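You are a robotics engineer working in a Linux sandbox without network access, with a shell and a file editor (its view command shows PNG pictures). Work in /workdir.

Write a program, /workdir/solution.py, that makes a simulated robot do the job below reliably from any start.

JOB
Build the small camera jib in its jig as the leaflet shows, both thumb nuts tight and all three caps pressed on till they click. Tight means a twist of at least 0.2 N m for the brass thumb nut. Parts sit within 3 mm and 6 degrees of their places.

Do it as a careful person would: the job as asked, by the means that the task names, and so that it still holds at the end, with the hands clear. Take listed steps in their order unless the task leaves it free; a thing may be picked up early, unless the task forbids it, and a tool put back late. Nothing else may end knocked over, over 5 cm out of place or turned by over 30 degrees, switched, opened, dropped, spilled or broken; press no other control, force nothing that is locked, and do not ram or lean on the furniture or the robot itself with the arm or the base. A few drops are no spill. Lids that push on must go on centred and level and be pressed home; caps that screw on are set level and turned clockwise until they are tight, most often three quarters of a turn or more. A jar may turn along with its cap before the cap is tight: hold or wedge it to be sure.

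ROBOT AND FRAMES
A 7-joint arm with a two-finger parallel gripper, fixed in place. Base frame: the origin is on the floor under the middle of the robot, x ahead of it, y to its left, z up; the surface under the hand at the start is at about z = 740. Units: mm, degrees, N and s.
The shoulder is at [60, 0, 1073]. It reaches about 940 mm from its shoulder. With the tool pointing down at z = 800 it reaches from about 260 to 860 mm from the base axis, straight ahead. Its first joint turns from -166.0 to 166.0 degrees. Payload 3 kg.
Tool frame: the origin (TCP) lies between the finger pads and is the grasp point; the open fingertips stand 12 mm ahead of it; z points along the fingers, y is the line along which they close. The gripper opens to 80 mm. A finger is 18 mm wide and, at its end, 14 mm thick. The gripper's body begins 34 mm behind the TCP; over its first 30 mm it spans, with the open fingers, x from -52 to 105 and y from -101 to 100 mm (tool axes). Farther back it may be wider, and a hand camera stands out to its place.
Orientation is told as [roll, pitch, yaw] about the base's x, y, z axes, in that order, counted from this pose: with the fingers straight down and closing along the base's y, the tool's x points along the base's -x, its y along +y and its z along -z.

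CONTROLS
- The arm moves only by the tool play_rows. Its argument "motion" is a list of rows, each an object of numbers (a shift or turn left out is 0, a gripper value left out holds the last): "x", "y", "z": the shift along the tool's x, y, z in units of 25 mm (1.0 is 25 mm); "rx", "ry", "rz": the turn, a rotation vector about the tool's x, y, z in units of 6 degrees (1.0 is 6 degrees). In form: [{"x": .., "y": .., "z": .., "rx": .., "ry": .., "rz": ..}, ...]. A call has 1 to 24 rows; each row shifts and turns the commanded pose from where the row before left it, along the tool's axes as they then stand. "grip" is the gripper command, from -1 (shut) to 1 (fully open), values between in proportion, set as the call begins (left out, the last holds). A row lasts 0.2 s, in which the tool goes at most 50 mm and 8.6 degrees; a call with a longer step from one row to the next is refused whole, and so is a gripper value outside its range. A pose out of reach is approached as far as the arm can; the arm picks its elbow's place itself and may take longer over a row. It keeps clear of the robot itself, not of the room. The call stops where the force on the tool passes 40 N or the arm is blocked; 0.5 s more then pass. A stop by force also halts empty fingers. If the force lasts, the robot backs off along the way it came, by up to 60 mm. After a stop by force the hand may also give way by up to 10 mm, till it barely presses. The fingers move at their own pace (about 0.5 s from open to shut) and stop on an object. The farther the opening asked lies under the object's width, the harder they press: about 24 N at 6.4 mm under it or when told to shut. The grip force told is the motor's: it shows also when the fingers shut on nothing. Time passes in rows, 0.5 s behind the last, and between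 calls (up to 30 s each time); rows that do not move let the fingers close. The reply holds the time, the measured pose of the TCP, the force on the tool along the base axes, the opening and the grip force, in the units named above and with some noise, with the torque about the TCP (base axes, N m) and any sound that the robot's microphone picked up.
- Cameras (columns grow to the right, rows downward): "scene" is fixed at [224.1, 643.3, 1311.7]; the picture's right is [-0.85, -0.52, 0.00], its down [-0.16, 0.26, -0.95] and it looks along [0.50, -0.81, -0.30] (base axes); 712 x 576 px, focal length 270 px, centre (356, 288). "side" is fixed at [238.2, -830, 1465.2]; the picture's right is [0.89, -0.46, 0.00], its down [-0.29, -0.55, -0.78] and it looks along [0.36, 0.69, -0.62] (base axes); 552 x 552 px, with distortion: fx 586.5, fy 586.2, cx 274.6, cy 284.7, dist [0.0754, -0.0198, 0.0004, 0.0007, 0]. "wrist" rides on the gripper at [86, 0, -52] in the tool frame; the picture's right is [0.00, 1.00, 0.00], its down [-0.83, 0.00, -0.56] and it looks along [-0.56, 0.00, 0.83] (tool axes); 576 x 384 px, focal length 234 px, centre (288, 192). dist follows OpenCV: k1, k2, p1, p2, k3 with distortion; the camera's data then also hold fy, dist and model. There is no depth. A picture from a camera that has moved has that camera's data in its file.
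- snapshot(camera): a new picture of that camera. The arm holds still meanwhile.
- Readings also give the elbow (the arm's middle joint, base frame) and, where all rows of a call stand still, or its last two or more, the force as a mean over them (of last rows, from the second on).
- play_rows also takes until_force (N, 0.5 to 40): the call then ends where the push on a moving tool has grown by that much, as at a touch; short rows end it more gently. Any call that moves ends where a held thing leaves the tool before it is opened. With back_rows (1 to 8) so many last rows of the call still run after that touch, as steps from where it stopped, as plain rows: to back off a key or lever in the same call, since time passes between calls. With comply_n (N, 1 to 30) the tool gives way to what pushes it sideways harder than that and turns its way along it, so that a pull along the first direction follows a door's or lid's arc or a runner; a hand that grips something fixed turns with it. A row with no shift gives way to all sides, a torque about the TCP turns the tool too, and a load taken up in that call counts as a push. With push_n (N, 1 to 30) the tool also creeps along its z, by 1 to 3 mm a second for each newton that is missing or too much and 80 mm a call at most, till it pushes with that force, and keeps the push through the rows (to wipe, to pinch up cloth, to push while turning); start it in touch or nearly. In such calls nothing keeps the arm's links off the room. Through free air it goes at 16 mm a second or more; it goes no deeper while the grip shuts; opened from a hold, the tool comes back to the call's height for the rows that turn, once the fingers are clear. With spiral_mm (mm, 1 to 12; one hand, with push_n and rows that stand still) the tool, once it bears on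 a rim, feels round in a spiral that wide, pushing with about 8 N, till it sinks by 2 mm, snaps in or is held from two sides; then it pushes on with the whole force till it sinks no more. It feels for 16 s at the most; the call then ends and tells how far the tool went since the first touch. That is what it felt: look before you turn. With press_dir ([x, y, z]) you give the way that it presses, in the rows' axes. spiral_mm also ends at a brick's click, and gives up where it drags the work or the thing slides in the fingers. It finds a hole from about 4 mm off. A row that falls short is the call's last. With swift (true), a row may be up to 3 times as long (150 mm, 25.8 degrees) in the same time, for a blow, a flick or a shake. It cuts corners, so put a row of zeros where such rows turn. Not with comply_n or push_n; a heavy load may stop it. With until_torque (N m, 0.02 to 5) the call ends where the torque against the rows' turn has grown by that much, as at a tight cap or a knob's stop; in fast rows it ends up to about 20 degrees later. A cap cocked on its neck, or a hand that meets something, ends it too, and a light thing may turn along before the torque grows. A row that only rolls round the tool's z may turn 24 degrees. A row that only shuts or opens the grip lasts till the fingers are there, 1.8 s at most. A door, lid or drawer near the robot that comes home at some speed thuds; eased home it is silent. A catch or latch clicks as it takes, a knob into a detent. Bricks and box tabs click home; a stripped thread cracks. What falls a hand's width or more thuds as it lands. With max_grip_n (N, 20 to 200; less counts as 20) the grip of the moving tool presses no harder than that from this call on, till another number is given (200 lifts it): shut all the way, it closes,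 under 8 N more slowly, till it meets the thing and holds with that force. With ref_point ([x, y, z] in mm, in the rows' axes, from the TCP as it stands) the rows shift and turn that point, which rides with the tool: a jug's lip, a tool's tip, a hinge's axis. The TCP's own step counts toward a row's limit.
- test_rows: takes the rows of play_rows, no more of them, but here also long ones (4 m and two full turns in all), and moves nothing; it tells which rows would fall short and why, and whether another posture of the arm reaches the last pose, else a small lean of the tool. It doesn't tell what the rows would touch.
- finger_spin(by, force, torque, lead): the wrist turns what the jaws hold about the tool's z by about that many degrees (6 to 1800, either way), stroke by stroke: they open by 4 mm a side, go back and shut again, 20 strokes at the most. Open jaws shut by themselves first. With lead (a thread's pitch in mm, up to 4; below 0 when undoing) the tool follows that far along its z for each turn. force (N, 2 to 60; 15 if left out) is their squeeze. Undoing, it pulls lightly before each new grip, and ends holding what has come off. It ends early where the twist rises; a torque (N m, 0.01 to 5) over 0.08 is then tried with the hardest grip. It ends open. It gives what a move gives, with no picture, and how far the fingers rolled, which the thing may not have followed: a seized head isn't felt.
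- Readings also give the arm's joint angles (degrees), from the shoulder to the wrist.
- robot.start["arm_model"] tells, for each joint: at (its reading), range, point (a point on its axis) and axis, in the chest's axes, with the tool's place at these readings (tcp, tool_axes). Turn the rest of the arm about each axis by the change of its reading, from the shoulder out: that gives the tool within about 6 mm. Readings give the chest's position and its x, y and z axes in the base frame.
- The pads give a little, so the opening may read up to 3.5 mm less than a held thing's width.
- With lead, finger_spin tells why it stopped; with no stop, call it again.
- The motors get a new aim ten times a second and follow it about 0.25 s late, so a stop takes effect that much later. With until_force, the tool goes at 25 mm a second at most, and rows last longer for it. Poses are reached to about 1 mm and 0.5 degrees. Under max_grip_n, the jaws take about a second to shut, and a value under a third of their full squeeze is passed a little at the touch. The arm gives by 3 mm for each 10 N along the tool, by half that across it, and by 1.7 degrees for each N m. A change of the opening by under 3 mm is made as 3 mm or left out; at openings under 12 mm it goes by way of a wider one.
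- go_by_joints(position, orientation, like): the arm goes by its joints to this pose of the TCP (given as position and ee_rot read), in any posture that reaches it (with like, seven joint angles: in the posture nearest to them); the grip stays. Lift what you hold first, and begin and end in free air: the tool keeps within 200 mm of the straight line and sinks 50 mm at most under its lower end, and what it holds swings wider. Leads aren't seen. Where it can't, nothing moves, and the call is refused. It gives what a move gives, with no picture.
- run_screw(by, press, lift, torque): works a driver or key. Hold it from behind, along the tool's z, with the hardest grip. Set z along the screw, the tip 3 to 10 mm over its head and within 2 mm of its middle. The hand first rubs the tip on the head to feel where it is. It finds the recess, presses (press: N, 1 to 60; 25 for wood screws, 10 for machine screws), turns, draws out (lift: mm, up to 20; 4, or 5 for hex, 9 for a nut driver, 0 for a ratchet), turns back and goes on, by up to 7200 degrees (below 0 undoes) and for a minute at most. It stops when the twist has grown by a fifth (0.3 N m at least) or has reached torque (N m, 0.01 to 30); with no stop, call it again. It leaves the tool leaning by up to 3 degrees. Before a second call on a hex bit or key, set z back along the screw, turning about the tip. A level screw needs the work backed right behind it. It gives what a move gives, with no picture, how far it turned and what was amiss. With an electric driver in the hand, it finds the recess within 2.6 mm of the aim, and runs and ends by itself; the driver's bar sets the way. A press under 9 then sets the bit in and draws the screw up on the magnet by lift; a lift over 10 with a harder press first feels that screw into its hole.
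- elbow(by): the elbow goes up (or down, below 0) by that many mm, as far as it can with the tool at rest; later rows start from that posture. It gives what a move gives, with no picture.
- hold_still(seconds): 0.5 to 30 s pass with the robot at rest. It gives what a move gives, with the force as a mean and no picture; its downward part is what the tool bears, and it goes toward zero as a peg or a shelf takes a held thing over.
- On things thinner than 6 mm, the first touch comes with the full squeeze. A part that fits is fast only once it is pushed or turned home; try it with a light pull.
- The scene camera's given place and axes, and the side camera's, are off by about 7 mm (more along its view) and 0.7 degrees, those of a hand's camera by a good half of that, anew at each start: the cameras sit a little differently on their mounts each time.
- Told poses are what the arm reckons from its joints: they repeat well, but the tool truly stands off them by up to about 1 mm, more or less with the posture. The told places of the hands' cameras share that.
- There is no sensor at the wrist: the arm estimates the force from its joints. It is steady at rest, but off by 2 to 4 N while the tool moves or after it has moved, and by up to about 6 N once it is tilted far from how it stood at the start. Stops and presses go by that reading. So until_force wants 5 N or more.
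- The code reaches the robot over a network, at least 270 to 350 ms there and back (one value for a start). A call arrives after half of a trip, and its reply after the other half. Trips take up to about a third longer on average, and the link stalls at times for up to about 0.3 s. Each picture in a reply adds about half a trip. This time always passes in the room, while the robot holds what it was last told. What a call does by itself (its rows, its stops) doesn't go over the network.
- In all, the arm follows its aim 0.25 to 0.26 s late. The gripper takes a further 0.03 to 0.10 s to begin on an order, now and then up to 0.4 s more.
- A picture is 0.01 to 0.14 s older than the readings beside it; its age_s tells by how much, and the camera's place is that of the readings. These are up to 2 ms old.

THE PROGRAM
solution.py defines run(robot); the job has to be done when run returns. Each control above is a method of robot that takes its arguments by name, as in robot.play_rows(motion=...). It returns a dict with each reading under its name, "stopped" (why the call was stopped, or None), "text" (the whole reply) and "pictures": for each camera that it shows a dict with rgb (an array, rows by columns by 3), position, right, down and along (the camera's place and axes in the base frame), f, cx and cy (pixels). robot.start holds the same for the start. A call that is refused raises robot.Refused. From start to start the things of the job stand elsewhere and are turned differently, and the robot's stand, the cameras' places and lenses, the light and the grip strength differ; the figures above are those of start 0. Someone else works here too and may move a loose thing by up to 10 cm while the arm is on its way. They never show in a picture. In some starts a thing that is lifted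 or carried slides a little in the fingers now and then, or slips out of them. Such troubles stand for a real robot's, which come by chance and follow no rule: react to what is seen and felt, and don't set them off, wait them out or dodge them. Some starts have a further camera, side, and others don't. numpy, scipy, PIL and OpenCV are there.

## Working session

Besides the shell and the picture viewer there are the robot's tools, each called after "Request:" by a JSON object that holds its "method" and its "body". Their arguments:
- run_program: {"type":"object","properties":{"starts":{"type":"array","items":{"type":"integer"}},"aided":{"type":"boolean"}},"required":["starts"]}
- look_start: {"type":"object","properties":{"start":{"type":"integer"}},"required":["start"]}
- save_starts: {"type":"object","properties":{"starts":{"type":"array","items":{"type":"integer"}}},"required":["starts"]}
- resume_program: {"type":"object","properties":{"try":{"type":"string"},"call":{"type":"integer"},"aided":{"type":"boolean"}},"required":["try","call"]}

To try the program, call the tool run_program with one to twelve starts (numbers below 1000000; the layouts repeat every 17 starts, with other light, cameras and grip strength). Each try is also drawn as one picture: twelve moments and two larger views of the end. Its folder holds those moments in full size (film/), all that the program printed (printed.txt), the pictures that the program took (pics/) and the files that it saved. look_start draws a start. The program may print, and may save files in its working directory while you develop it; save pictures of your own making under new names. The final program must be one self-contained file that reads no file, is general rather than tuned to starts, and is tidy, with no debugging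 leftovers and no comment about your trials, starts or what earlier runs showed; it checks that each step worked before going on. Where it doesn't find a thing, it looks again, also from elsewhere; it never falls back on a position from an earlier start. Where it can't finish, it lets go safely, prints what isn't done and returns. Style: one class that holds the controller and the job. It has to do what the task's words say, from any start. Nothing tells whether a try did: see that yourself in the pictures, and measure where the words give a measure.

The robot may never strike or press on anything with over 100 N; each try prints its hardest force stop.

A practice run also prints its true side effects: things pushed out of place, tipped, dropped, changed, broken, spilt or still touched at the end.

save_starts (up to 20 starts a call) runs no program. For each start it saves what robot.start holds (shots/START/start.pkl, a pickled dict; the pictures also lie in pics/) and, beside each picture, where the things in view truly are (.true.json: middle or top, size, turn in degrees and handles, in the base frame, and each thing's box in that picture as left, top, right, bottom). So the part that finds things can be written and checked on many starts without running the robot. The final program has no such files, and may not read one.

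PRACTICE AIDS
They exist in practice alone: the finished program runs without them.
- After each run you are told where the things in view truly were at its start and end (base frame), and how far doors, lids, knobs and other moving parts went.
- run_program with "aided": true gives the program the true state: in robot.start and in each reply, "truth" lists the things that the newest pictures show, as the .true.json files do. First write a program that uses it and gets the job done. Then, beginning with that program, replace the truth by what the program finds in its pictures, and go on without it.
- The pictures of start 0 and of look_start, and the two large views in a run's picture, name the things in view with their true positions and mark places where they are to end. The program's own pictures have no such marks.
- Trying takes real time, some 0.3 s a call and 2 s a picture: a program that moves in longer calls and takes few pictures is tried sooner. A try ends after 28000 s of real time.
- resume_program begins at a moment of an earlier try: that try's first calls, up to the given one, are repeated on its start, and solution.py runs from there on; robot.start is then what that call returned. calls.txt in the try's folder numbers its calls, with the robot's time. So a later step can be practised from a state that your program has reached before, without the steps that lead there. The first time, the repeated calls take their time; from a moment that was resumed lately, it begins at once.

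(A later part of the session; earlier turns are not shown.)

```bash
cd /workdir; sed -n '175,$p' src/b_geo.py; cat src/c_vis.py
```

```text
# ---------------------------------------------------------------- seeing

def hues(rgb):
    """Two colour measures: tint hardly changes from sun to shade, warmth does."""
    log = np.log(rgb + 8.0)
    red, blue = log[..., 0] - log[..., 1], log[..., 2] - log[..., 1]
    return 0.86 * red + 0.51 * blue, 0.51 * red - 0.86 * blue


def ramp(value, zero, one):
    return np.clip((value - zero) / (one - zero), 0, 1).astype(np.float32)


def table_hue(views):
    """Tint and warmth of the green table top where the sun is on it."""
    tint = np.concatenate([view.tint[::3, ::3].ravel() for view in views])
    warmth = np.concatenate([view.warmth[::3, ::3].ravel() for view in views])
    green = (tint < -0.07) & (tint > -0.3) & (np.abs(warmth) < 0.35)
    return float(np.median(tint[green])), float(np.percentile(warmth[green], 80))


def likeness(view, colour, table):
    """How much each pixel looks like the colour, from 0 to 1. Glare washes colours out and is judged apart."""
    tint, warmth = view.tint - table[0], view.warmth - table[1]
    red, green, blue = np.moveaxis(view.soft, 2, 0)
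    glare = 0.0
    if colour == "grey":
        match = ramp(tint, 0.05, 0.11) * ramp(warmth, 0.14, 0.06) * ramp(warmth, -0.6, -0.45) * ramp(tint, 0.5, 0.4)
        glare = ramp(red, 244, 251) * ramp(blue, 205, 220)
    elif colour == "wood":
        match = ramp(tint, 0.03, 0.07) * ramp(warmth, -0.04, 0.03) * ramp(warmth, 0.7, 0.55)
        glare = ramp(red, 244, 251) * ramp(red - blue, 8, 18)
    elif colour == "orange":
        match = ramp(tint, 0.08, 0.14) * ramp(warmth, 0.18, 0.28) * ramp(warmth - tint, -0.1, 0.0)
        glare = ramp(red, 244, 251) * ramp(green - blue, 25, 40)
    elif colour == "yellow":
        match = ramp(warmth, 0.06, 0.15) * ramp(tint - 0.1 * warmth, 0.09, 0.04)
        depth = green - blue + 16 * ramp(green, 246, 251) - 60 * max(table[1] - 0.07, 0)
        glare = ramp(green, 225, 238) * ramp(red - green, -7, -3) * ramp(depth, 20, 36)
    elif colour == "red":
        match = ramp(tint, 0.24, 0.34) * ramp(tint - warmth, 0.0, 0.1) * ramp(warmth, -0.1, 0.0)
    elif colour == "blue":
        match = ramp(warmth, -0.33, -0.45)
    else:
        match = ramp(tint, 0.1, 0.05) * ramp(warmth, 0.12, 0.06) * ramp(warmth, -0.5, -0.4)
    return np.maximum(match, glare)


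def stands_out(view, colour, table):
    """Like likeness, but without the pale orange that the jig's wood can have too."""
    deep = ramp(view.tint + view.warmth - sum(table), 0.46, 0.58) if colour == "orange" else 1
    return likeness(view, colour, table) * deep


def make_view(picture, tool, opening, mount):
    """A wrist picture; mount is how the camera truly sits on its told pose."""
    axes = np.array([picture["right"], picture["down"], picture["along"]], float).T
    told = frame(picture["position"], Rotation.from_matrix(axes).as_matrix())
    rgb = np.asarray(picture["rgb"], np.float32)
    soft = cv2.GaussianBlur(rgb, (0, 0), 0.9)
    tint, warmth = hues(soft)
    view = Record(told=told, pose=told @ mount, f=picture["f"], rgb=rgb, soft=soft, tint=tint, warmth=warmth,
                  centre=np.array([picture["cx"], picture["cy"]]) - 0.5)
    fingers = covered(view, [carry(tool, corners(box)) for box in finger_boxes(opening)])
    spare = 25 if np.allclose(mount, np.eye(4)) else 7
    view.clear = 1 - cv2.dilate(fingers, np.ones((spare, spare), np.uint8))
    return view


def project(view, points):
    """Pixels of the points, and the points in the camera's frame."""
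    local = carry(inverse(view.pose), points)
    return view.centre + view.f * local[..., :2] / np.maximum(local[..., 2:], 1.0), local


def covered(view, clouds):
    """Mask of the pixels that the hulls of the point clouds cover."""
    mask = np.zeros(view.rgb.shape[:2], np.uint8)
    for cloud in clouds:
        pixels, local = project(view, cloud)
        pixels = pixels[local[:, 2] > 20]
        if len(pixels) > 2:
            cv2.fillConvexPoly(mask, cv2.convexHull(pixels.round().astype(np.int32)), 1)
    return mask


def sample(image, pixels):
    return cv2.remap(image, pixels.astype(np.float32), None, cv2.INTER_LINEAR)


def in_the_way(known, colour, height):
    """Hulls of the known things that have the colour or reach above the height; the leaflet's is made wider."""
    hulls = [(thing.name, carry(thing.pose, hull * (1, 1.08 if thing.name == "leaflet" else 1, 1)))
             for thing in known for hull in HULLS[thing.name]]
    return [hull for name, hull in hulls if name == "leaflet" or KIT[name].colour == colour or hull[:, 2].max() > height]


def plan_view(views, colour, table, grid, known, judge):
    """Evidence on a level grid: for the colour, for bare table, and for the place being seen."""
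    total = np.zeros(grid.shape[:2] + (3,), np.float32)
    seen = np.zeros(grid.shape[:2], np.float32)
    hulls = in_the_way(known, colour, grid[0, 0, 2] - 4)
    for view in views:
        free = view.clear * (1 - covered(view, hulls))
        layers = np.dstack([judge(view, colour, table), likeness(view, "table", table), np.ones_like(view.tint)])
        pixels, local = project(view, grid)
        found = sample(layers * free[..., None], pixels) * (local[..., 2:] > 30)
        total += found * (250 / np.linalg.norm(local, axis=2, keepdims=True)) ** 6
        seen = np.maximum(seen, found[..., 2])
    total /= total[..., 2:] + 1e-9
    return total[..., 0], total[..., 1], seen.astype(np.float32)


def stencils(name, rotation, cell, eye):
    """Masks of a thing's outline as eye casts it on the grid, of the band about it and of its surroundings."""
    if name == "leaflet":
        solids = [corners((-LEAFLET.half[0], LEAFLET.half[0], -LEAFLET.half[1], LEAFLET.half[1], 0, 0))]
    else:
        solids = [hull - (0, 0, KIT[name].level) for hull, solid in zip(HULLS[name], KIT[name].solids) if solid[0] != "pin"]
    solids = [hull @ rotation.T for hull in solids]
    shadows = [eye[:2] + (hull[:, :2] - eye[:2]) * eye[2] / (eye[2] - hull[:, 2:]) for hull in solids]
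    reach, fine = int((np.abs(np.vstack(shadows)).max() + 22) / cell), 3
    mask = np.zeros((fine * (2 * reach + 1),) * 2, np.uint8)
    for shadow in shadows:
        cv2.fillConvexPoly(mask, cv2.convexHull((((shadow / cell + reach) * fine + 1) * 16).astype(np.int32)), 1, shift=4)
    outside = cv2.distanceTransform(1 - mask, cv2.DIST_L2, 3) * cell / fine
    width = 16 if name in ("jig", "leaflet") else 7
    masks = [mask, (outside > 0) & (outside < width), (outside > 3) & (outside < 20)]
    if name == "leaflet":
        x, y = np.mgrid[:len(mask), :len(mask)][::-1] - len(mask) / 2
        masks[1:] = [one & (x * rotation[0, 0] + y * rotation[1, 0] < 0) for one in masks[1:]]
    masks = [cv2.resize(one.astype(np.float32), (2 * reach + 1,) * 2, interpolation=cv2.INTER_AREA) for one in masks]
    return [one / one.sum() for one in masks]


def search(name, views, table, middle, radius, known, yaws=None, most=1):
    """Places within radius of middle (and at its height) where the thing's colour and outline show, best first."""
    shape = Record(colour="grey", level=4, round=False, half=LEAFLET.half) if name == "leaflet" else KIT[name]
    cell = 4.0 if name in ("leaflet", "jig") else 1.5 if shape.round else 2.5
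    span = int((radius + max(shape.half) + 45) / cell)
    y, x = np.mgrid[-span:span + 1, -span:span + 1] * cell
    centre = np.add(middle, (0, 0, shape.level))
    grid = centre + np.dstack([x, y, 0 * x])
    eye = views[0].pose[:3, 3] - centre if len(views) == 1 else np.array([0, 0, 1e6])
    on_table = middle[2] < TABLE + 5
    colour, bare, seen = plan_view(views, shape.colour, table, grid, known, likeness if on_table else stands_out)

    def mean(layer, stencil):
        return cv2.filter2D(layer, -1, stencil, borderType=cv2.BORDER_CONSTANT)

    def rate(yaw):
        inside, band, wide = stencils(name, turn("z", yaw), cell, eye)
        fill = mean(colour * seen + 0.3 * (1 - seen), inside)
        spill = mean(colour * seen + 0.1 * (1 - seen), band)
        setting = ramp(mean(bare * seen + 0.3 * (1 - seen), wide), 0.1, 0.3) if on_table else 1
        return (fill - spill) * setting * (np.hypot(x, y) < radius)

    step = min(6.0, np.degrees(1.1 * min(shape.half) / max(shape.half)))
    yaws = [0.0] if shape.round else np.arange(*(yaws or (-90, 90)), step)
    rates = np.array([rate(yaw) for yaw in yaws])
    best, found = rates.max(0), []
    while len(found) < most and best.max() > 0.3:
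        at = np.unravel_index(best.argmax(), best.shape)
        yaw, score = yaws[rates[:, at[0], at[1]].argmax()], best[at]
        best = best * (np.hypot(x - x[at], y - y[at]) > 1.5 * max(shape.half))
        if not shape.round and len(found) == 0:
            fine = yaw + np.linspace(-0.6, 0.6, 7) * step
            finer = np.array([rate(one) for one in fine])
            index, *at = np.unravel_index(finer.argmax(), finer.shape)
            yaw, at, score = fine[index], tuple(at), finer.max()
        found.append(Record(name=name, pose=flat(*grid[at][:2], middle[2], yaw), score=float(score)))
    return found


def edge_points(view, things, others=()):
    """The things' edges that the view can show: points, pixels, normals in the picture."""
    eye = view.pose[:3, 3]
    points, ways = [], []
    for thing in things:
        own, way = edges(thing.name, carry(inverse(thing.pose), eye))
        points.append(carry(thing.pose, own))
        ways.append(way @ thing.pose[:3, :3].T)
    points, ways = np.vstack(points), np.vstack(ways)
    pixels, local = project(view, points)
    run = project(view, points + ways)[0] - pixels
    keep = (local[:, 2] > 25) & (pixels > 4).all(1) & (pixels < np.array(view.rgb.shape[1::-1]) - 5).all(1)
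    keep &= np.linalg.norm(run, axis=1) > 0.12
    keep[keep] = view.clear[pixels[keep, 1].astype(int), pixels[keep, 0].astype(int)] > 0
    for thing in [*things, *others]:
        if thing.name in KIT and keep.any():
            back = inverse(thing.pose)
            keep[keep] = ~hidden(thing.name, carry(back, points[keep]), carry(back, eye))
    run = run[keep] / np.linalg.norm(run[keep], axis=1, keepdims=True)
    return points[keep], pixels[keep], np.c_[run[:, 1], -run[:, 0]]


def edge_profiles(view, pixels, normals, reach):
    """Across each edge point, in quarter pixels: offsets, the colour's slope, and how like an edge that is."""
    offsets = np.arange(-reach - 3, reach + 3.01, 0.25)
    across = pixels[:, None] + offsets[:, None] * normals[:, None]
    along = np.c_[-normals[:, 1], normals[:, 0]][:, None]
    colour = sum(sample(view.rgb, across + k * along) for k in (-1.2, 0, 1.2)) / 3
    slope = 4 * np.linalg.norm(gaussian_filter1d(colour, 2.8, axis=1, order=1), axis=2)
    tint, warmth = (4 * np.abs(gaussian_filter1d(hue, 4.0, axis=1, order=1)) for hue in hues(colour))
    contrast = np.maximum(slope - 1.0, 0) / (0.06 * colour.mean(2) + 2.0)
    strength = contrast / (1 + contrast) * (0.55 + 0.45 * ramp(tint / 0.035 + warmth / 0.15, 0.3, 1))
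    return offsets, slope, strength


def nearest_edges(view, pixels, normals, reach):
    """Offsets to the best edge within reach of each point, and its strength (0 for none)."""
    offsets, slope, strength = edge_profiles(view, pixels, normals, reach)
    peak = (slope >= np.roll(slope, 1, 1)) & (slope > np.roll(slope, -1, 1)) & (np.abs(offsets) <= reach)
    rows, at = np.arange(len(pixels)), (peak * strength * np.exp(-(offsets / reach) ** 2)).argmax(1)
    left, top, right = slope[rows, at - 1], slope[rows, at], slope[rows, (at + 1) % len(offsets)]
    shift = np.clip(0.125 * (left - right) / np.minimum(left - 2 * top + right, -1e-6), -0.25, 0.25)
    return offsets[at] + shift, (peak * strength)[rows, at]


def slopes(view, points, normals, pivot):
    """Pixels across the edges per mm and degree that the points move in pivot's frame."""
    local = project(view, points)[1]
    pull = np.c_[normals, -(normals * local[:, :2]).sum(1) / local[:, 2]] * (view.f / local[:, 2:])
    pull = pull @ view.pose[:3, :3].T @ pivot[:3, :3]
    return np.c_[pull, np.radians(np.cross(carry(inverse(pivot), points), pull))]


def nudge(change):
    return frame(change[:3], Rotation.from_rotvec(change[3:], degrees=True).as_matrix())


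def moved(things, motion):
    return [Record(name=thing.name, pose=motion @ thing.pose) for thing in things]


def fit(view, things, pivot, spread, hunt=(0,) * 6, others=(), focus=np.inf):
    """Moves the things as one until their edges lie on the picture's.

    spread is how far they may be off along and about pivot's axes, hunt how far to try
    them out first; edges farther than focus from the pivot count less. Gives the motion
    (base frame), its six values, and the share of the edges that was found.
    """
    change = np.zeros(6)
    points, pixels, normals = edge_points(view, things, others)
    if len(points) < 12:
        return Record(motion=np.eye(4), change=change, share=0.0)
    if any(hunt):
        rate = slopes(view, points, normals, pivot)
        speed = np.sqrt((rate ** 2).mean(0))
        axes = [np.linspace(-far, far, 2 * min(7, int(np.ceil(far * speed[i] / 0.9))) + 1) for i, far in enumerate(hunt)]
        tries = np.array(list(itertools.product(*axes)))
        some = slice(None, None, 1 + len(points) // 300)
        shifts = rate[some] @ tries.T
        offsets, _, strength = edge_profiles(view, pixels[some], normals[some], int(min(40, np.abs(shifts).max())))
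        index = np.clip(((shifts - offsets[0]) * 4).round().astype(int), 0, len(offsets) - 1)
        doubt = 0.01 * ((tries / np.maximum(hunt, 1e-9)) ** 2).sum(1)
        change = tries[(np.take_along_axis(strength, index, 1).mean(0) - doubt).argmax()]
    for reach in (3.0, 2.0, 1.5, 1.5):
        motion = pivot @ nudge(change) @ inverse(pivot)
        points, pixels, normals = edge_points(view, moved(things, motion), others)
        if len(points) < 12:
            return Record(motion=np.eye(4), change=change, share=0.0)
        miss, strength = nearest_edges(view, pixels, normals, reach)
        rate = slopes(view, points, normals, frame(carry(motion, pivot[:3, 3]), pivot[:3, :3]))
        near = 1 / (1 + (np.linalg.norm(points - pivot[:3, 3], axis=1) / focus) ** 2)
        prior, step = np.diag(1 / np.maximum(spread, 1e-3) ** 2), np.zeros(6)
        for _ in range(4):
            weight = 2 * near * strength / (1 + ((miss - rate @ step) / (0.3 * reach)) ** 2)
            step = np.linalg.solve(rate.T * weight @ rate + prior, rate.T * weight @ miss - prior @ change)
        change = change + step
    good = (strength > 0.15) & (np.abs(miss - rate @ step) < 0.9)
    return Record(motion=pivot @ nudge(change) @ inverse(pivot), change=change, share=float(near @ good / near.sum()))


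def calibrate(views, jig):
    """The camera's true seat on the hand and the jig's pose, from views of the jig from several sides."""
    own, pose, size = np.zeros(6), jig.pose, 12 + 3 * len(views)
    spread = np.r_[3, 3, 5, 0.5, 0.5, 0.5, 50, 50, 0.3, 0.05, 0.05, 10, [0.25] * (size - 12)]
    for far in (12, 6, 3, 1.5, 0):
        matrix, vector, used = np.diag(spread ** -2.0), np.zeros(size), 0
        vector[:6] = -own
        vector[8:11] = TABLE - pose[2, 3], -np.degrees(pose[2, 1]), np.degrees(pose[2, 0])
        vector /= spread ** 2
        for i, view in enumerate(views):
            view.pose = view.told @ nudge(own)
            jig = Record(name="jig", pose=pose)
            alone = fit(view, [jig], pose, (8, 8, 8, 1, 1, 2), (far, far, 0.75 * far, 0, 0, far / 8))
            if alone.share < 0.5:
                continue
            points, pixels, normals = edge_points(view, moved([jig], alone.motion))
            miss, strength = nearest_edges(view, pixels, normals, 1.5)
            weight = 0.5 * strength / (1 + (miss / 0.5) ** 2)
            points = carry(inverse(alone.motion), points)
            miss = miss + ((pixels - project(view, points)[0]) * normals).sum(1)
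            rate = np.zeros((len(points), size))
            rate[:, :6] = -slopes(view, points, normals, view.pose)
            rate[:, 6:12] = slopes(view, points, normals, pose)
            rate[:, 12 + 3 * i:15 + 3 * i] = rate[:, 6:9]
            matrix += rate.T * weight @ rate
            vector += rate.T * weight @ miss
            used += 1
        step = np.linalg.solve(matrix, vector)
        own, pose = own + step[:6], pose @ nudge(step[6:12])
    return Record(mount=nudge(own), pose=flat(*pose[:2, 3], TABLE, heading(pose)), used=used)


def in_sight(view, thing):
    """The share of the thing that lies in the picture and clear of the fingers."""
    pixels, local = project(view, carry(thing.pose, np.vstack(SKINS[thing.name])))
    return float((sample(view.clear.astype(np.float32), pixels[None])[0] * (local[:, 2] > 30)).mean())


def hole_contrast(view, thing, x=0.0):
    """How far the colours on the thing's top at x are from all those on a ring about that place."""
    shape = KIT[thing.name]
    size = shape.marks[0][2] if shape.marks else 4.0
    inner, outer, ring = (
        np.log(8 + sample(view.rgb, project(view, carry(thing.pose, circle(x, radius, shape.height, 0.5)[0]))[0][None])[0])
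        for radius in (0.38 * size, 0.82 * size, size + 3.4))
    return float(np.percentile(np.abs(np.vstack([inner, outer])[:, None] - ring).mean(2).min(1), 90))


def clarity(view, thing):
    """How well the view shows the thing: whole, near and from above."""
    way = view.pose[:3, 3] - thing.pose[:3, 3]
    return in_sight(view, thing) ** 6 * way[2] ** 0.5 / (way @ way)


def confirm(rough, view, table, known):
    """Matches a rough find in one view; its score then also tells how well the edges fit."""
    name, shape = rough.name, KIT[rough.name]
    radius, yaws = (60, (-180, 180)) if "bracket" in name else (20, (heading(rough.pose) - 7, heading(rough.pose) + 7))
    found = search(name, [view], table, rough.pose[:3, 3], radius, known, yaws)
    if not found:
        return Record(name=name, pose=rough.pose, score=0.0)
    thing = found[0]
    if name == "boom":
        ends = [Record(name=name, pose=thing.pose @ flat(0, 0, 0, yaw)) for yaw in (0, 180)]
        thing.pose = max(ends, key=lambda end: max(
            hole_contrast(view, end, shape.marks[0][1] + off) for off in range(-6, 7))).pose
    slack = (3, 3, 0, 0, 0, 0) if shape.round else (6, 3, 0, 0, 0, 150 / shape.half[0])
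    edge = fit(view, [thing], thing.pose, (4, 4, 0, 0, 0, 0 if shape.round else 3), slack, known)
    thing.pose = edge.motion @ thing.pose
    thing.score *= edge.share
    if shape.round:
        about = [Record(name=name, pose=thing.pose @ flat(x, y, 0)) for x, y in itertools.product((-2, 0, 2), repeat=2)]
        if any(hole_contrast(view, one) > 0.13 for one in about) != bool(shape.marks):
            thing.score *= 0.55 if shape.colour == "grey" else 0.3
    return thing


def find(name, views, table, middle, radius, known, count=1):
    """Up to count sure finds of a part, best first."""
    shape, found, kept = KIT[name], [], []
    for rough in search(name, views, table, middle, radius, known, most=2 * count + 2 if shape.round else 2):
        for view in sorted(views, key=lambda view: -clarity(view, rough))[:2]:
            found.append(confirm(rough, view, table, known))
            if found[-1].score > 0.5:
                break
        if not shape.round and found[-1].score > 0.4:
            break
    for thing in sorted(found, key=lambda one: -one.score):
        if thing.score > 0.3 and all(apart(thing.pose, other.pose) > 15 for other in kept):
            kept.append(thing)
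    return kept[:count]


def colour_share(view, thing, table):
    """How much of what the thing's body covers in the picture has its colour."""
    body = covered(view, [carry(thing.pose, HULLS[thing.name][0])]) * view.clear
    return float((stands_out(view, KIT[thing.name].colour, table) * body).sum() / (body.sum() + 1))


def rolled(name, roll):
    """A part's pose, rolled over about its length, in a frame at its middle."""
    return frame((0, 0, 0), turn("x", roll)) @ flat(0, 0, -KIT[name].height / 2)


def resting(rough):
    """The ways in which a part may lie on the table or the jig where it was glimpsed: its middle's frame and its roll."""
    name, shape = rough.name, KIT[rough.name]
    x, y = carry(rough.pose, (0, 0, shape.height / 2))[:2]
    two_faced = shape.colour == "grey" and name != "boom"
    for roll in (0, 90) if two_faced else (0, 90, 180 if shape.round else -90):
        depth = -carry(rolled(name, roll), np.vstack(HULLS[name]))[:, 2].min()
        yaws = range(0, 180 if two_faced else 360, 180 if not shape.round else 60 if roll == 90 else 360)
        for yaw, level in itertools.product(yaws, (0, KIT["jig"].height)):
            yield Record(place=flat(x, y, TABLE + level + depth, heading(rough.pose) + yaw), roll=roll)


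def sunk(clouds, jig):
    """How deep each cloud of points lies in the table or in the jig, below its pockets."""
    over_jig = (np.abs(carry(inverse(jig.pose), clouds)[..., :2]) < np.subtract(KIT["jig"].half, 4)).all(-1)
    return np.maximum(TABLE + POCKET * over_jig - clouds[..., 2], 0).max(-1)


def match_colour(name, guess, freedom, views, layers, jig):
    """Moves the guess, in the ways that freedom allows, until the part lies within its colour in all views."""
    shape, place, chance = KIT[name], guess.place, np.random.default_rng(0)
    points = np.vstack([skin for skin, solid in zip(SKINS[name], shape.solids) if solid[0] != "pin" or shape.colour == "grey"])
    points = carry(rolled(name, guess.roll), points[::1 + len(points) // 200])
    lever = np.array([max(shape.half[1], 15), shape.half[0], shape.half[0]])
    for size, blurred in layers:
        tries = chance.normal(size=(25, 6)) * freedom * np.r_[size, size, size, np.degrees(np.minimum(size / lever, 0.25))]
        tries = np.vstack([tries, -tries])
        turns = Rotation.from_rotvec(tries[:, 3:], degrees=True).as_matrix()
        clouds = carry(place, points @ turns.transpose(0, 2, 1) + tries[:, None, :3])
        rates = np.mean([sample(layer, project(view, clouds)[0]).mean(1) for view, layer in zip(views, blurred)], 0)
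        rates -= 0.04 * sunk(clouds, jig)
        place = place @ nudge(tries[rates.argsort()[-7:]].mean(0))
    return Record(place=place, roll=guess.roll, score=max(rates.max(), 0))


def match_edges(name, guess, freedom, views, known):
    """Refines the guess by the part's edges. Gives the part, with a score for how well it fits."""
    shape, place = KIT[name], guess.place
    spread = np.multiply(freedom, (1.5, 1.5, 1.5, 4, 70 / shape.half[0], 70 / shape.half[0]))
    for view in 2 * views:
        thing = Record(name=name, pose=place @ rolled(name, guess.roll))
        place = fit(view, [thing], place, spread, others=known).motion @ place
    thing = Record(name=name, pose=place @ rolled(name, guess.roll))
    thing.score = guess.score ** 0.3 * np.mean([fit(view, [thing], place, (0.4, 0.4, 0.4, 0, 0, 0), others=known).share
                                                for view in views])
    for roll in (0, 180) if "cap" in name else ():
        face = Record(name=name, pose=place @ rolled(name, guess.roll + roll))
        eyes = [carry(inverse(face.pose), view.pose[:3, 3]) for view in views]
        holes = [hole_contrast(view, face) for view, eye in zip(views, eyes) if eye[2] > 0.45 * np.linalg.norm(eye)]
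        if holes and (np.median(holes) > 0.13) != bool(roll):
            thing.score *= 0.6
    return thing


def find_fallen(rough, views, table, jig, known):
    """A part that may lie anyhow, from views of it from several sides. Leaning must fit clearly better than lying level."""
    name, shape = rough.name, KIT[rough.name]
    hulls = in_the_way(known, shape.colour, np.inf)
    evidence = [(2 * stands_out(view, shape.colour, table) - 1) * view.clear * (1 - covered(view, hulls)) for view in views]
    layers = [(size, [cv2.GaussianBlur(one, (0, 0), 0.4 + 0.8 * size) for one in evidence]) for size in np.geomspace(9, 0.25, 24)]
    level, leaning = (1, 1, 0, 0, 0, 1), (1, 1, 1, shape.half[0] < 100, 1, 1)
    found = []
    for freedom, trust in ((level, 1.0), (leaning, 0.87)):
        for guess in resting(rough):
            thing = match_edges(name, match_colour(name, guess, freedom, views, layers, jig), freedom, views, known)
            thing.score *= trust * ramp(sunk(carry(thing.pose, np.vstack(SKINS[name])), jig), 6, 1.5)
            found.append(thing)
    found.sort(key=lambda thing: -thing.score)  #dev
    found[0].rivals = found[1:]  #dev
    return max(found, key=lambda thing: thing.score)
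```

```bash
cd /workdir; cat src/d_hand.py; cat src/y_dev.py
```

```text
# ---------------------------------------------------------------- the hand

SHOULDER = np.array([60.0, 0.0, 1073.0])
CAMERA = np.array([86.0, 0.0, -52.0])
SIGHT = np.array([-0.563, 0.0, 0.8265])
HAND_BOXES = [(-20, 20, -102, 102, -64, -34), (-32, 32, -102, 102, -150, -64), (72, 112, -14, 14, -85, -44),
              (-52, -20, -45, 45, -110, -45), (-50, 72, -50, 50, -290, -85)]


def hand(position, yaw, lean=0.0):
    """A tool pose with the fingers down; lean swings their tips away from the camera's side."""
    return frame(position, turn("z", yaw) @ turn("y", -lean) @ np.diag([-1.0, 1.0, -1.0]))


def lifted(pose, by):
    return flat(0, 0, by) @ pose


def bearing(point):
    return np.degrees(np.arctan2(point[1] - SHOULDER[1], point[0] - SHOULDER[0]))


def wrist_yaw(tool):
    """The hand's yaw, counted so that it never passes through the last joint's stop."""
    middle = bearing(tool[:3, 3]) + 45
    return middle + wrap(np.degrees(np.arctan2(-tool[0, 1], tool[1, 1])) - middle)


def in_span(tool, spare=0.0):
    way = SHOULDER - carry(tool, (0, 0, -207))
    along = way @ tool[:3, 2]
    return 240 < np.hypot(along, np.sqrt(way @ way - along ** 2) - 88) < 712 - spare


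def in_reach(tool, spare=0.0):
    return in_span(tool, spare) and -100 < wrist_yaw(tool) - bearing(tool[:3, 3]) < 190


def between(start, goal, step, swing):
    """Poses from start (left out) to goal, at most step and swing apart."""
    yaws = wrist_yaw(start), wrist_yaw(goal)
    first, last = (turn("z", -yaw) @ pose[:3, :3] for yaw, pose in zip(yaws, (start, goal)))
    tilt = Rotation.from_matrix(last @ first.T).as_rotvec()
    angle = np.hypot(yaws[1] - yaws[0], np.degrees(np.linalg.norm(tilt)))
    count = int(np.ceil(max(np.linalg.norm(goal[:3, 3] - start[:3, 3]) / step, angle / swing, 1)))
    return [frame(start[:3, 3] + part * (goal[:3, 3] - start[:3, 3]),
                  turn("z", yaws[0] + part * (yaws[1] - yaws[0])) @ Rotation.from_rotvec(part * tilt).as_matrix() @ first)
            for part in np.arange(1, count + 1) / count]


def row(start, goal):
    step = inverse(start) @ goal
    values = [*step[:3, 3] / 25, *Rotation.from_matrix(step[:3, :3]).as_rotvec(degrees=True) / 6]
    return dict(zip(("x", "y", "z", "rx", "ry", "rz"), map(float, values)))


def cloud(things):
    return np.vstack([carry(thing.pose, skin) for thing in things for skin in SKINS[thing.name]] + [np.zeros((1, 3))])


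def gap(solids, pose, points):
    """The least distance between the points and solids that stand in pose's frame."""
    points = carry(inverse(pose), points[((points[:, :2] - pose[:2, 3]) ** 2).sum(1) < 260 ** 2])
    least = 99.0
    for form, *size in solids if len(points) else ():
        if form == "box":
            out = np.maximum(np.array(size[0::2]) - points, points - size[1::2])
        else:
            out = np.c_[np.hypot(points[:, 0] - size[0], points[:, 1]) - size[1],
                        np.maximum(size[2] - points[:, 2], points[:, 2] - size[3])]
        least = min(least, (np.sqrt((np.maximum(out, 0) ** 2).sum(1)) + np.minimum(out.max(1), 0)).min())
    return least


def room(tool, opening, points):
    """Free space about the hand; the body counts as 1.5 mm larger than it is, and the table is in its way."""
    fingers = [("box", *box) for box in finger_boxes(opening)]
    lowest = min(carry(tool, corners(box))[:, 2].min() for box in HAND_BOXES) - TABLE
    return min(gap(fingers, tool, points), gap([("box", *box) for box in HAND_BOXES], tool, points) - 1.5, lowest - 1.5)


def grip(x, tips, width, cost=0.0, y=0.0, any_yaw=False):
    """Where a part may be held: tips is the fingertips' height over its foot."""
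    return Record(x=x, y=y, tips=tips, width=width, cost=cost, any_yaw=any_yaw)


GRIPS = {name: [grip(0, tips, 2 * KIT[name].half[0], any_yaw=True)] for name, tips in (
    ("spacer", 2.3), ("thumb nut", 5.0), ("pin cap", 3.5), ("post cap", 4.0),
    ("large counterweight", 2.5), ("small counterweight", 2.5))}
GRIPS["boom"] = [grip(-15 + off, 3, 25, abs(off) / 2) for off in (0, -12, 12, -30, 30)]
GRIPS["levelling bar"] = [grip(off, 4.5, 18, abs(off) / 3) for off in (0, -15, 15, -30, 30, -50, 50)]
GRIPS["mast bracket"] = [grip(-8, 8.2, 25), grip(-28, 8.2, 25, 8), grip(-10, 22, 8, 12, any_yaw=True), grip(-58, 22, 25, 25)]
GRIPS["camera bracket"] = [grip(-12, 8.2, 25), grip(-28, 8.2, 25, 8), grip(5, 8.2, 25, 8), grip(-18, 22, 8, 12, any_yaw=True),
                           grip(-51.5, 22, 57, 25, y=-16)]


def holding(pose, hold, yaw, lean):
    """The tool's pose when it has the part in that hold."""
    rise = hold.tips + 12 * np.cos(np.radians(lean)) + 9 * abs(np.sin(np.radians(lean)))
    return hand(carry(pose, (hold.x, hold.y, rise)), yaw, lean)


import pickle
np.set_printoptions(precision=2, suppress=True, linewidth=220)


class Dev:
    calls = 0

    def log(self, *a):
        with open("log.txt", "a") as f:
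            print(f"[{self.calls}]", *[round(float(x), 2) if isinstance(x, (float, np.floating)) else x for x in a], file=f)

    def reply(self, b, options, full=False):
        self.calls += 1
        r = b.reading
        extra = {k: v for k, v in r.items() if k not in ("position", "ee_rot", "ft_force", "torque", "grip_width", "grip_force",
                 "joint angles", "stopped", "text", "time_s", "elbow", "chest position", "chest axes", "pictures", "truth", "mean force")
                 and "joints allow" not in k and "stopped" not in k and "stops so far" not in k}
        self.log("    >", " ".join(f"{k}={v:.2g}" for k, v in options.items() if k != "press_dir"), r["position"], r["ee_rot"], "F", r["ft_force"], "T", r["torque"], "w", r["grip_width"], r["grip_force"],
                 "STOP " + r["stopped"].split("; the commanded")[0].replace("the force on the tool changed by as much as was asked", "force").replace("stopped in ", "") if r["stopped"] else "", ("EXTRA", extra) if extra else "")
        if full:
            self.log("TEXT", repr(r["text"]))

    def snap(self, b, reply):
        self.calls += 1
        picture = dict(reply["pictures"]["wrist"])
        picture["rgb"] = cv2.imencode(".png", np.asarray(picture["rgb"]))[1]
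        self.truth = reply.get("truth")
        self.seen = getattr(self, "seen", []) + [self.calls]
        pickle.dump(dict(picture=picture, tool=b.tool, opening=b.opening, mount=b.mount, table=b.table, truth=self.truth,
                         held=b.held and b.held.name, in_hand=b.in_hand, fixed=[(t.name, t.pose) for t in b.fixed],
                         loose=[(t.name, t.pose) for t in b.loose if t is not b.held]), open(f"view_{self.calls:03d}.pkl", "wb"))

    DROPS = False
    dropped = set()

    def drop(self, b, poses):
        """Rehearses a slip: lets go in the middle of a carry, once a step."""
        if not self.DROPS or not b.held or len(b.fixed) in self.dropped or len(poses) < 6:
            return
        if not self.dropped:
            self.rng = np.random.default_rng(int(1000 * b.jig.pose[0, 3]))
        self.dropped.add(len(b.fixed))
        if self.rng.random() < 0.35:
            return
        n = int(self.rng.integers(3, len(poses) - 1))
        b.follow(poses[:max(1, n - 3)])
        name, b.held = b.held.name, None
        b.follow(poses[max(1, n - 3):n + 1], grip=float(np.clip((b.opening + 6) / 40 - 1, -1, 1)))
        self.log("DROP", name, poses[max(0, n - 3)][:3, 3])
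        raise Trouble(f"dropped {name}")

    def study(self, b, thing, found):
        middle = carry(found.pose, (0, 0, KIT[thing.name].height / 2))
        true = [t for t in self.truth or [] if thing.name.replace("lling", "ling") in t.get("name", "") and "centre" in t]
        true = min(true, key=lambda t: np.linalg.norm(np.array(t["centre"]) - middle), default=None)
        self.log("  study", thing.name, middle, "slant", slant(found.pose), "up", found.pose[:3, 2], "score", found.score,
                 "TRUE", true and (true["centre"], true.get("tilt"), true.get("yaw")))
        pickle.dump(dict(name=thing.name, rough=thing.pose, found=found.pose, score=found.score, true=true,
                         known=[(t.name, t.pose) for t in b.others(thing)], views=self.seen[-4:]), open(f"study_{self.calls:03d}.pkl", "wb"))

    def things(self, things):
        self.log("map", "; ".join(f"{t.name} {t.pose[0, 3]:.0f},{t.pose[1, 3]:.0f},{t.pose[2, 3]:.0f} {heading(t.pose):.0f} s{t.score:.2f}" for t in things))


DEV = Dev()
```

```bash
cd /workdir; wc src/e_job.py; sed -n '1,330p' src/e_job.py
```

```text
  743  4506 39371 src/e_job.py


# ---------------------------------------------------------------- the job

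class JibBuilder:
    """Moves the arm, keeps a map of the bench and works through the leaflet's steps."""

    def __init__(self, robot):
        self.robot = robot
        self.reading = robot.start
        self.mount = np.eye(4)  # how the camera sits on its told pose
        self.table = None       # the bench's hue in this light
        self.jig = None
        self.fixed = []         # the jig, the leaflet and the mounted parts
        self.loose = []         # the parts that are still to be mounted
        self.bumps = []
        self.doubtful = set()   # names of parts that may have tumbled
        self.held = None
        self.in_hand = None     # the held part's pose in the tool's frame
        self.held_width = None
        self.clicked = False

    # ------------------------------------------------------------ moving

    @property
    def tool(self):
        rotation = Rotation.from_euler("xyz", self.reading["ee_rot"], degrees=True).as_matrix()
        return frame(self.reading["position"], rotation @ np.diag([-1.0, 1.0, -1.0]))

    @property
    def opening(self):
        return self.reading["grip_width"]

    def play(self, rows, **options):
        """Plays the rows; tells why they were stopped, if they were."""
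        try:
            self.reading = self.robot.play_rows(motion=rows, **options)
        except self.robot.Refused as refusal:
            raise Trouble(f"a move was refused ({refusal})") from refusal
        DEV.reply(self, options)  #dev
        self.clicked |= "snap" in str(self.reading.get("heard"))
        if self.held and "left the tool" in str(self.reading["stopped"]):
            thing, self.held = self.held, None
            self.loose.remove(thing)
            raise Trouble(f"the {thing.name} slipped out of the fingers")
        if self.held and self.opening < self.held_width - 5:
            self.held_width, self.in_hand = self.opening, flat(0, 0, 30) @ self.in_hand
            raise Trouble(f"the {self.held.name} hangs by a thinner place")
        return self.reading["stopped"]

    def follow(self, poses, **options):
        """Goes through the poses, one a row."""
        for first in range(0, len(poses), 24):
            part = poses[first:first + 24]
            if self.play([row(a, b) for a, b in zip([self.tool] + part, part)], **options):
                break
        return self.reading["stopped"]

    def move(self, goal, step=20.0, **options):
        return self.follow(between(self.tool, goal, step, 7.0), **options)

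    def rise(self, by, step=20.0, **options):
        return self.move(lifted(self.tool, by), step, **options)

    def settle(self, goal):
        """Takes out what is left of the error after a move."""
        for _ in range(2):
            miss = inverse(self.tool) @ goal
            if np.linalg.norm(miss[:3, 3]) < 0.8 and Rotation.from_matrix(miss[:3, :3]).magnitude() < np.radians(0.3):
                return
            self.move(goal)

    def set_jaws(self, opening):
        return self.play([{"x": 0.0}], grip=float(np.clip(opening / 40 - 1, -1, 1)))

    def shut(self):
        """Shuts the fingers. The jolt as they meet a part may halt them; then they are shut again, a little higher."""
        if self.set_jaws(0):
            self.rise(0.8)
            self.set_jaws(0)

    def push(self, force, rows=8, **options):
        """Presses straight down with the force."""
        return self.play([{"x": 0.0}] * rows, push_n=force, press_dir=(-self.tool[2, :3]).tolist(), **options)

    def roll(self, angle, step, sink=0.0):
        """Turns the hand about its own axis, clockwise as seen from above."""
        count = int(np.ceil(abs(angle) / step))
        return self.play([{"rz": angle / count / 6, "z": sink / count / 25}] * count)

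    def others(self, but=None):
        return [other for other in self.fixed + self.loose if other is not but and other is not self.held]

    def obstacles(self, but=None):
        """Points on the mapped things, and where the fingertips have met something that is not on the map."""
        return np.vstack([cloud(self.others(but)), *self.bumps])

    def is_clear(self, tool, points):
        if self.held and gap(KIT[self.held.name].solids, tool @ self.in_hand, points) < 7:
            return False
        return in_span(tool, -4) and room(tool, self.opening, points) > 7

    def route(self, goal):
        """The lowest clear way to the goal: up, across and down."""
        start, points = self.tool, self.obstacles()
        under = start[2, 3] - (start @ self.in_hand)[2, 3] if self.held else 15
        level = max(start[2, 3], goal[2, 3], TABLE + 58 + under)
        for rise, pull in sorted(itertools.product((0, 15, 30, 50, 80, 120), (0, 50, 100, 170)), key=sum):
            ends = [lifted(pose, level + rise - pose[2, 3]) for pose in (start, goal)]
            inward = [frame(-pull * turn("z", bearing(pose[:3, 3]))[:, 0]) @ pose for pose in ends]
            way = [ends[0], *(inward if pull else []), ends[1]]
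            if all(self.is_clear(pose, points) for a, b in zip(way, way[1:]) for pose in between(a, b, 20, 8)):
                return way + [goal]
        raise Trouble("there is no clear way")

    def travel(self, goal):
        """Goes to the goal; with a part in hand it makes sure of that before it comes down."""
        way = self.route(goal)
        for leg in (way[:-1], way[-1:]) if self.held else (way,):
            poses, last = [], self.tool
            for corner in leg:
                if not np.allclose(corner, last, atol=0.01):
                    poses += between(last, corner, 40.0 if apart(last, corner) > 1 else 25.0, 7.5) + [corner]
                last = corner
            DEV.drop(self, poses)  #dev
            if poses and self.follow(poses[:-1]):
                raise Trouble(f"the arm was stopped on its way ({self.reading['stopped']})")
        if np.linalg.norm(self.tool[:3, 3] - goal[:3, 3]) > 6:
            raise Trouble("the arm fell short")

    # ------------------------------------------------------------ looking

    def look(self):
        reply = self.robot.snapshot(camera="wrist")
        DEV.snap(self, reply)  #dev
        return make_view(reply["pictures"]["wrist"], self.tool, self.opening, self.mount)

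    def look_from(self, pose):
        self.travel(pose)
        return self.look()

    def look_at(self, point, distance, yaw):
        """A view of the point from the pose, as near to yaw and upright as may be, that is free and in reach."""
        points = self.obstacles()
        choices = itertools.product(range(-180, 180, 15), (0, -12, 12, -24, 24), (1.0, 1.25, 1.6))
        for off, lean, scale in sorted(choices, key=lambda c: abs(c[0]) + 2 * abs(c[1]) + 150 * c[2]):
            pose = hand((0, 0, 0), yaw + off, lean)
            pose[:3, 3] = point - carry(pose, CAMERA + scale * distance * SIGHT)
            if pose[2, 3] > TABLE + 75 and in_reach(pose, 5) and room(pose, 80, points) > 15:
                return self.look_from(pose)
        raise Trouble("there is no place to look from")

    def survey(self, shift=0.0):
        """Pictures of the whole bench."""
        fan = [(25, 480, 950, -20), (-8, 480, 950, -20), (-42, 480, 950, -20),
               (-36, 690, 930, -5), (-10, 640, 930, -12), (16, 690, 930, -5)]
        self.set_jaws(80)
        return [self.look_from(hand((*(SHOULDER + turn("z", angle + shift) @ (out, 0, 0))[:2], height), angle + shift, lean))
                for angle, out, height, lean in fan]

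    def find_jig(self):
        """Finds the jig and the leaflet, and learns from the jig how the camera sits. Gives the views."""
        for shift in (0, 15, -15):
            views = self.survey(shift)
            self.table = table_hue(views)
            for rough in search("jig", views, self.table, BENCH, 400, []):
                sides = [(-50, 160, 90, 0), (-50, 160, 0, 0), (-50, 160, -90, 0), (-70, 150, 0, -22), (-30, 180, 0, 22)]
                about = [self.look_from(hand(carry(rough.pose, (x, 0, z)), heading(rough.pose) + yaw, lean))
                         for x, z, yaw, lean in sides]
                result = calibrate(about + [views[4]], rough)
                if result.used >= 4:
                    self.mount, self.jig = result.mount, Record(name="jig", pose=result.pose)
                    for view in views + about:
                        view.pose = view.told @ self.mount
                    behind = carry(self.jig.pose, (150, 30, 0))
                    yaws = heading(self.jig.pose) + np.array([-45, 45])
                    self.fixed = [self.jig] + search("leaflet", views + about, self.table, behind, 250, [self.jig], tuple(yaws))
                    DEV.log("jig", [(t.name, t.pose[:3, 3], heading(t.pose)) for t in self.fixed])  #dev
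                    return views + about
        raise Trouble("the jig was not found")

    def missing(self, name):
        return KIT[name].count - sum(thing.name == name for thing in self.fixed + self.loose)

    def map_parts(self, views):
        """Finds all parts that are not mounted yet. One that does not show this time stays on the map as it was."""
        before, self.loose, self.bumps = self.loose, [], []
        for name in PARTS:
            if self.missing(name):
                found = find(name, views, self.table, BENCH, BENCH_RADIUS, self.others(), self.missing(name))
                kept = [old for old in before if old.name == name and all(apart(old.pose, new.pose) > 20 for new in found)]
                ranked = sorted(found + kept, key=lambda thing: -thing.score * (0.7 if thing in kept else 1))
                self.loose += ranked[:self.missing(name)]
        DEV.things(self.loose)  #dev

    def study(self, thing):
        """Measures from four sides how a part lies that may have tumbled. Tells whether it was made out."""
        shape = KIT[thing.name]
        middle = carry(thing.pose, (0, 0, shape.height / 2))
        self.set_jaws(80)
        views = [self.look_at(middle, 150 + 0.55 * shape.half[0], bearing(middle) + off) for off in (-80, 0, 80, 160)]
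        found = find_fallen(thing, views, self.table, self.jig, self.others(thing))
        DEV.study(self, thing, found)  #dev
        if found.score > 0.43:
            thing.pose = found.pose
        return found.score > 0.43

    def search_fallen(self, name, views):
        """Looks for a part that has tumbled, or has come to lie on the jig or on another part."""
        top = lifted(self.jig.pose, KIT["jig"].height)
        views = views + [self.look_at(carry(top, (0, y, 0)), 230, off) for y, off in ((-140, -40), (0, 0), (140, 40))]
        roughs = []
        for height in (6, 20, 46):
            middle = np.add(BENCH, (0, 0, height))
            roughs += search(name, views, self.table, middle, BENCH_RADIUS, self.others(), most=2)
        DEV.things(roughs)  #dev
        tried = []
        for rough in sorted(roughs, key=lambda rough: -rough.score):
            if self.missing(name) and len(tried) < 3 and all(apart(rough.pose, other) > 25 for other in tried):
                tried.append(rough.pose)
                if self.study(rough):
                    self.loose.append(rough)

    def locate(self, name):
        """The nearest loose part of that name; if none is on the map, it is looked for from other places."""
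        for shift in (8, -8, 16, None):
            things = [thing for thing in self.loose if thing.name == name]
            if things:
                return min(things, key=lambda thing: (is_tilted(thing), apart(thing.pose, self.tool)))
            if shift is not None:
                views = self.survey(shift)
                self.map_parts(views)
                if self.missing(name):
                    self.search_fallen(name, views)
        raise Trouble(f"no {name} was found")

    def inspect(self, thing):
        """Measures a loose part from close by, and follows it if it has been moved."""
        shape = KIT[thing.name]
        place = thing.pose[:3, 3].copy()
        yaw = bearing(place)
        if shape.half[0] > 100:
            yaw += wrap(2 * (heading(thing.pose) + 90 - yaw)) / 2
        distance = 150 + 0.45 * shape.half[0]
        self.set_jaws(80)
        for far, radius, off in ((distance, 12, 0), (distance + 130, 125, 0), (distance, 30, 50)):
            view = self.look_at(place + (0, 0, shape.height / 2), far, yaw + off)
            for found in find(thing.name, [view], self.table, place, radius, self.others(thing)):
                DEV.log("  seen", thing.name, found.pose[:3, 3], heading(found.pose), found.score, "was", place)  #dev
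                thing.pose = found.pose
                if far > distance and apart(found.pose, frame(place)) > 5:
                    self.inspect(thing)
                return
        self.loose.remove(thing)
        raise Trouble(f"the {thing.name} is not where it was")

    # ------------------------------------------------------------ gripping

    def best_hold(self, thing, target, leans, worst=12):
        """The best way to take the part and to let go of it at target, or None."""
        shape, points, plans = KIT[thing.name], self.obstacles(but=thing), []

        def best(pose, hold, offs, lean, spares):
            own, options = cloud([Record(name=thing.name, pose=pose)]), []
            for off in offs:
                tool = holding(pose, hold, heading(pose) + off, lean)
                for spare in spares if in_reach(tool) and in_reach(lifted(tool, 60), -3) else ():
                    free = min(room(tool, hold.width + spare, points), room(tool, hold.width + spare, own) + (spare > 5) * 4)
                    if free > 1.5:
                        cost = abs(wrist_yaw(tool) - bearing(tool[:3, 3])) / 15 + 1.5 * max(0, 7 - free) + (16 - spare) / 3
                        options.append(Record(cost=cost, tool=tool, opening=hold.width + spare))
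                    if free > 7:
                        break
            return min(options, key=lambda option: option.cost, default=None)

        for hold, lean in itertools.product(GRIPS[thing.name], leans):
            cost = hold.cost + abs(lean) / 2
            if hold.cost > worst or any(plan.cost < cost + 6 for plan in plans):
                continue
            offs = range(0, 360, 15) if hold.any_yaw else (0, 180)
            for some in [offs] if shape.round else [[off] for off in offs]:
                take = best(thing.pose, hold, some, lean, (16, 10, 6))
                for early in (0, 4, 8, 12) if thing.name == "levelling bar" else (0,):
                    put = take and best(lifted(target, early), hold, some, lean, (8,))
                    if put:
                        plans.append(Record(cost=cost + take.cost + put.cost + early / 2, hold=hold, lean=lean,
                                            take=take, put=put, early=early))
        return min(plans, key=lambda plan: plan.cost, default=None)

    def pick(self, thing, plan):
        """Grips the part as planned. Tells whether it is in the fingers."""
        DEV.log("  pick", thing.name, plan.hold.x, plan.hold.tips, "lean", plan.lean, "yaw", wrist_yaw(plan.take.tool), "open", plan.take.opening, "early", getattr(plan, "early", None), "left", getattr(plan, "left", None), "cost", plan.cost)  #dev
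        goal, own = plan.take.tool, cloud([thing])
        top = own[np.linalg.norm(own - goal[:3, 3], axis=1) < 80, 2].max()
        above = lifted(goal, max(top + 17 - goal[2, 3], 25))
        self.travel(above)
        self.set_jaws(plan.take.opening)
        self.settle(above)
        still = fit(self.look(), [thing], thing.pose, (2, 2, 0, 0, 0, 1), (3, 3, 0, 0, 0, 0), self.others(thing), 80)
        DEV.log("  still", still.change, still.share)  #dev
        if still.share < 0.4 or np.linalg.norm(still.change[:2]) > 3:
            return False
        if self.move(goal, 5, until_force=10):
            self.bumps += [carry(self.tool, (0, side * (self.opening / 2 + 7), 12)) for side in (1, -1)]
        else:
            self.shut()
            least, most = (4, 80) if is_tilted(thing) else (plan.hold.width - 4, plan.hold.width + 0.8)
            if least < self.opening < most:
                pose = flat(*thing.pose[:3, 3], wrist_yaw(goal)) if KIT[thing.name].round else thing.pose
                # The pads centre the part and turn it square to themselves.
                self.held, self.held_width, self.in_hand = thing, self.opening, inverse(goal) @ pose
                self.in_hand[[0, 2], 3] = (inverse(self.tool) @ pose)[[0, 2], 3]
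                return True
            self.set_jaws(plan.take.opening)
        self.move(above)
        return False

    def has_slid(self, view):
        """Whether the held part shows clearly elsewhere in the fingers than it was taken."""
        thing = Record(name=self.held.name, pose=self.tool @ self.in_hand)
        taken = fit(view, [thing], self.tool, (1, 0.3, 0.3, 0.3, 0.5, 0.3), (1, 0, 0, 0, 0, 0), focus=60)
        free = fit(view, [thing], self.tool, (4, 0.3, 4, 0.3, 10, 0.3), (8, 0, 8, 0, 20, 0), focus=60)
        ends = carry(thing.pose, np.vstack(HULLS[thing.name]))
        shift = np.linalg.norm(carry(free.motion, ends) - ends, axis=1).max()
        DEV.log("  hold", taken.change, taken.share, "wide", free.change, free.share, "shift", shift)  #dev
        return shift > 4 and free.share > max(taken.share + 0.25, 0.6)

    def release(self, opening):
        self.held = None
        self.set_jaws(opening)
```

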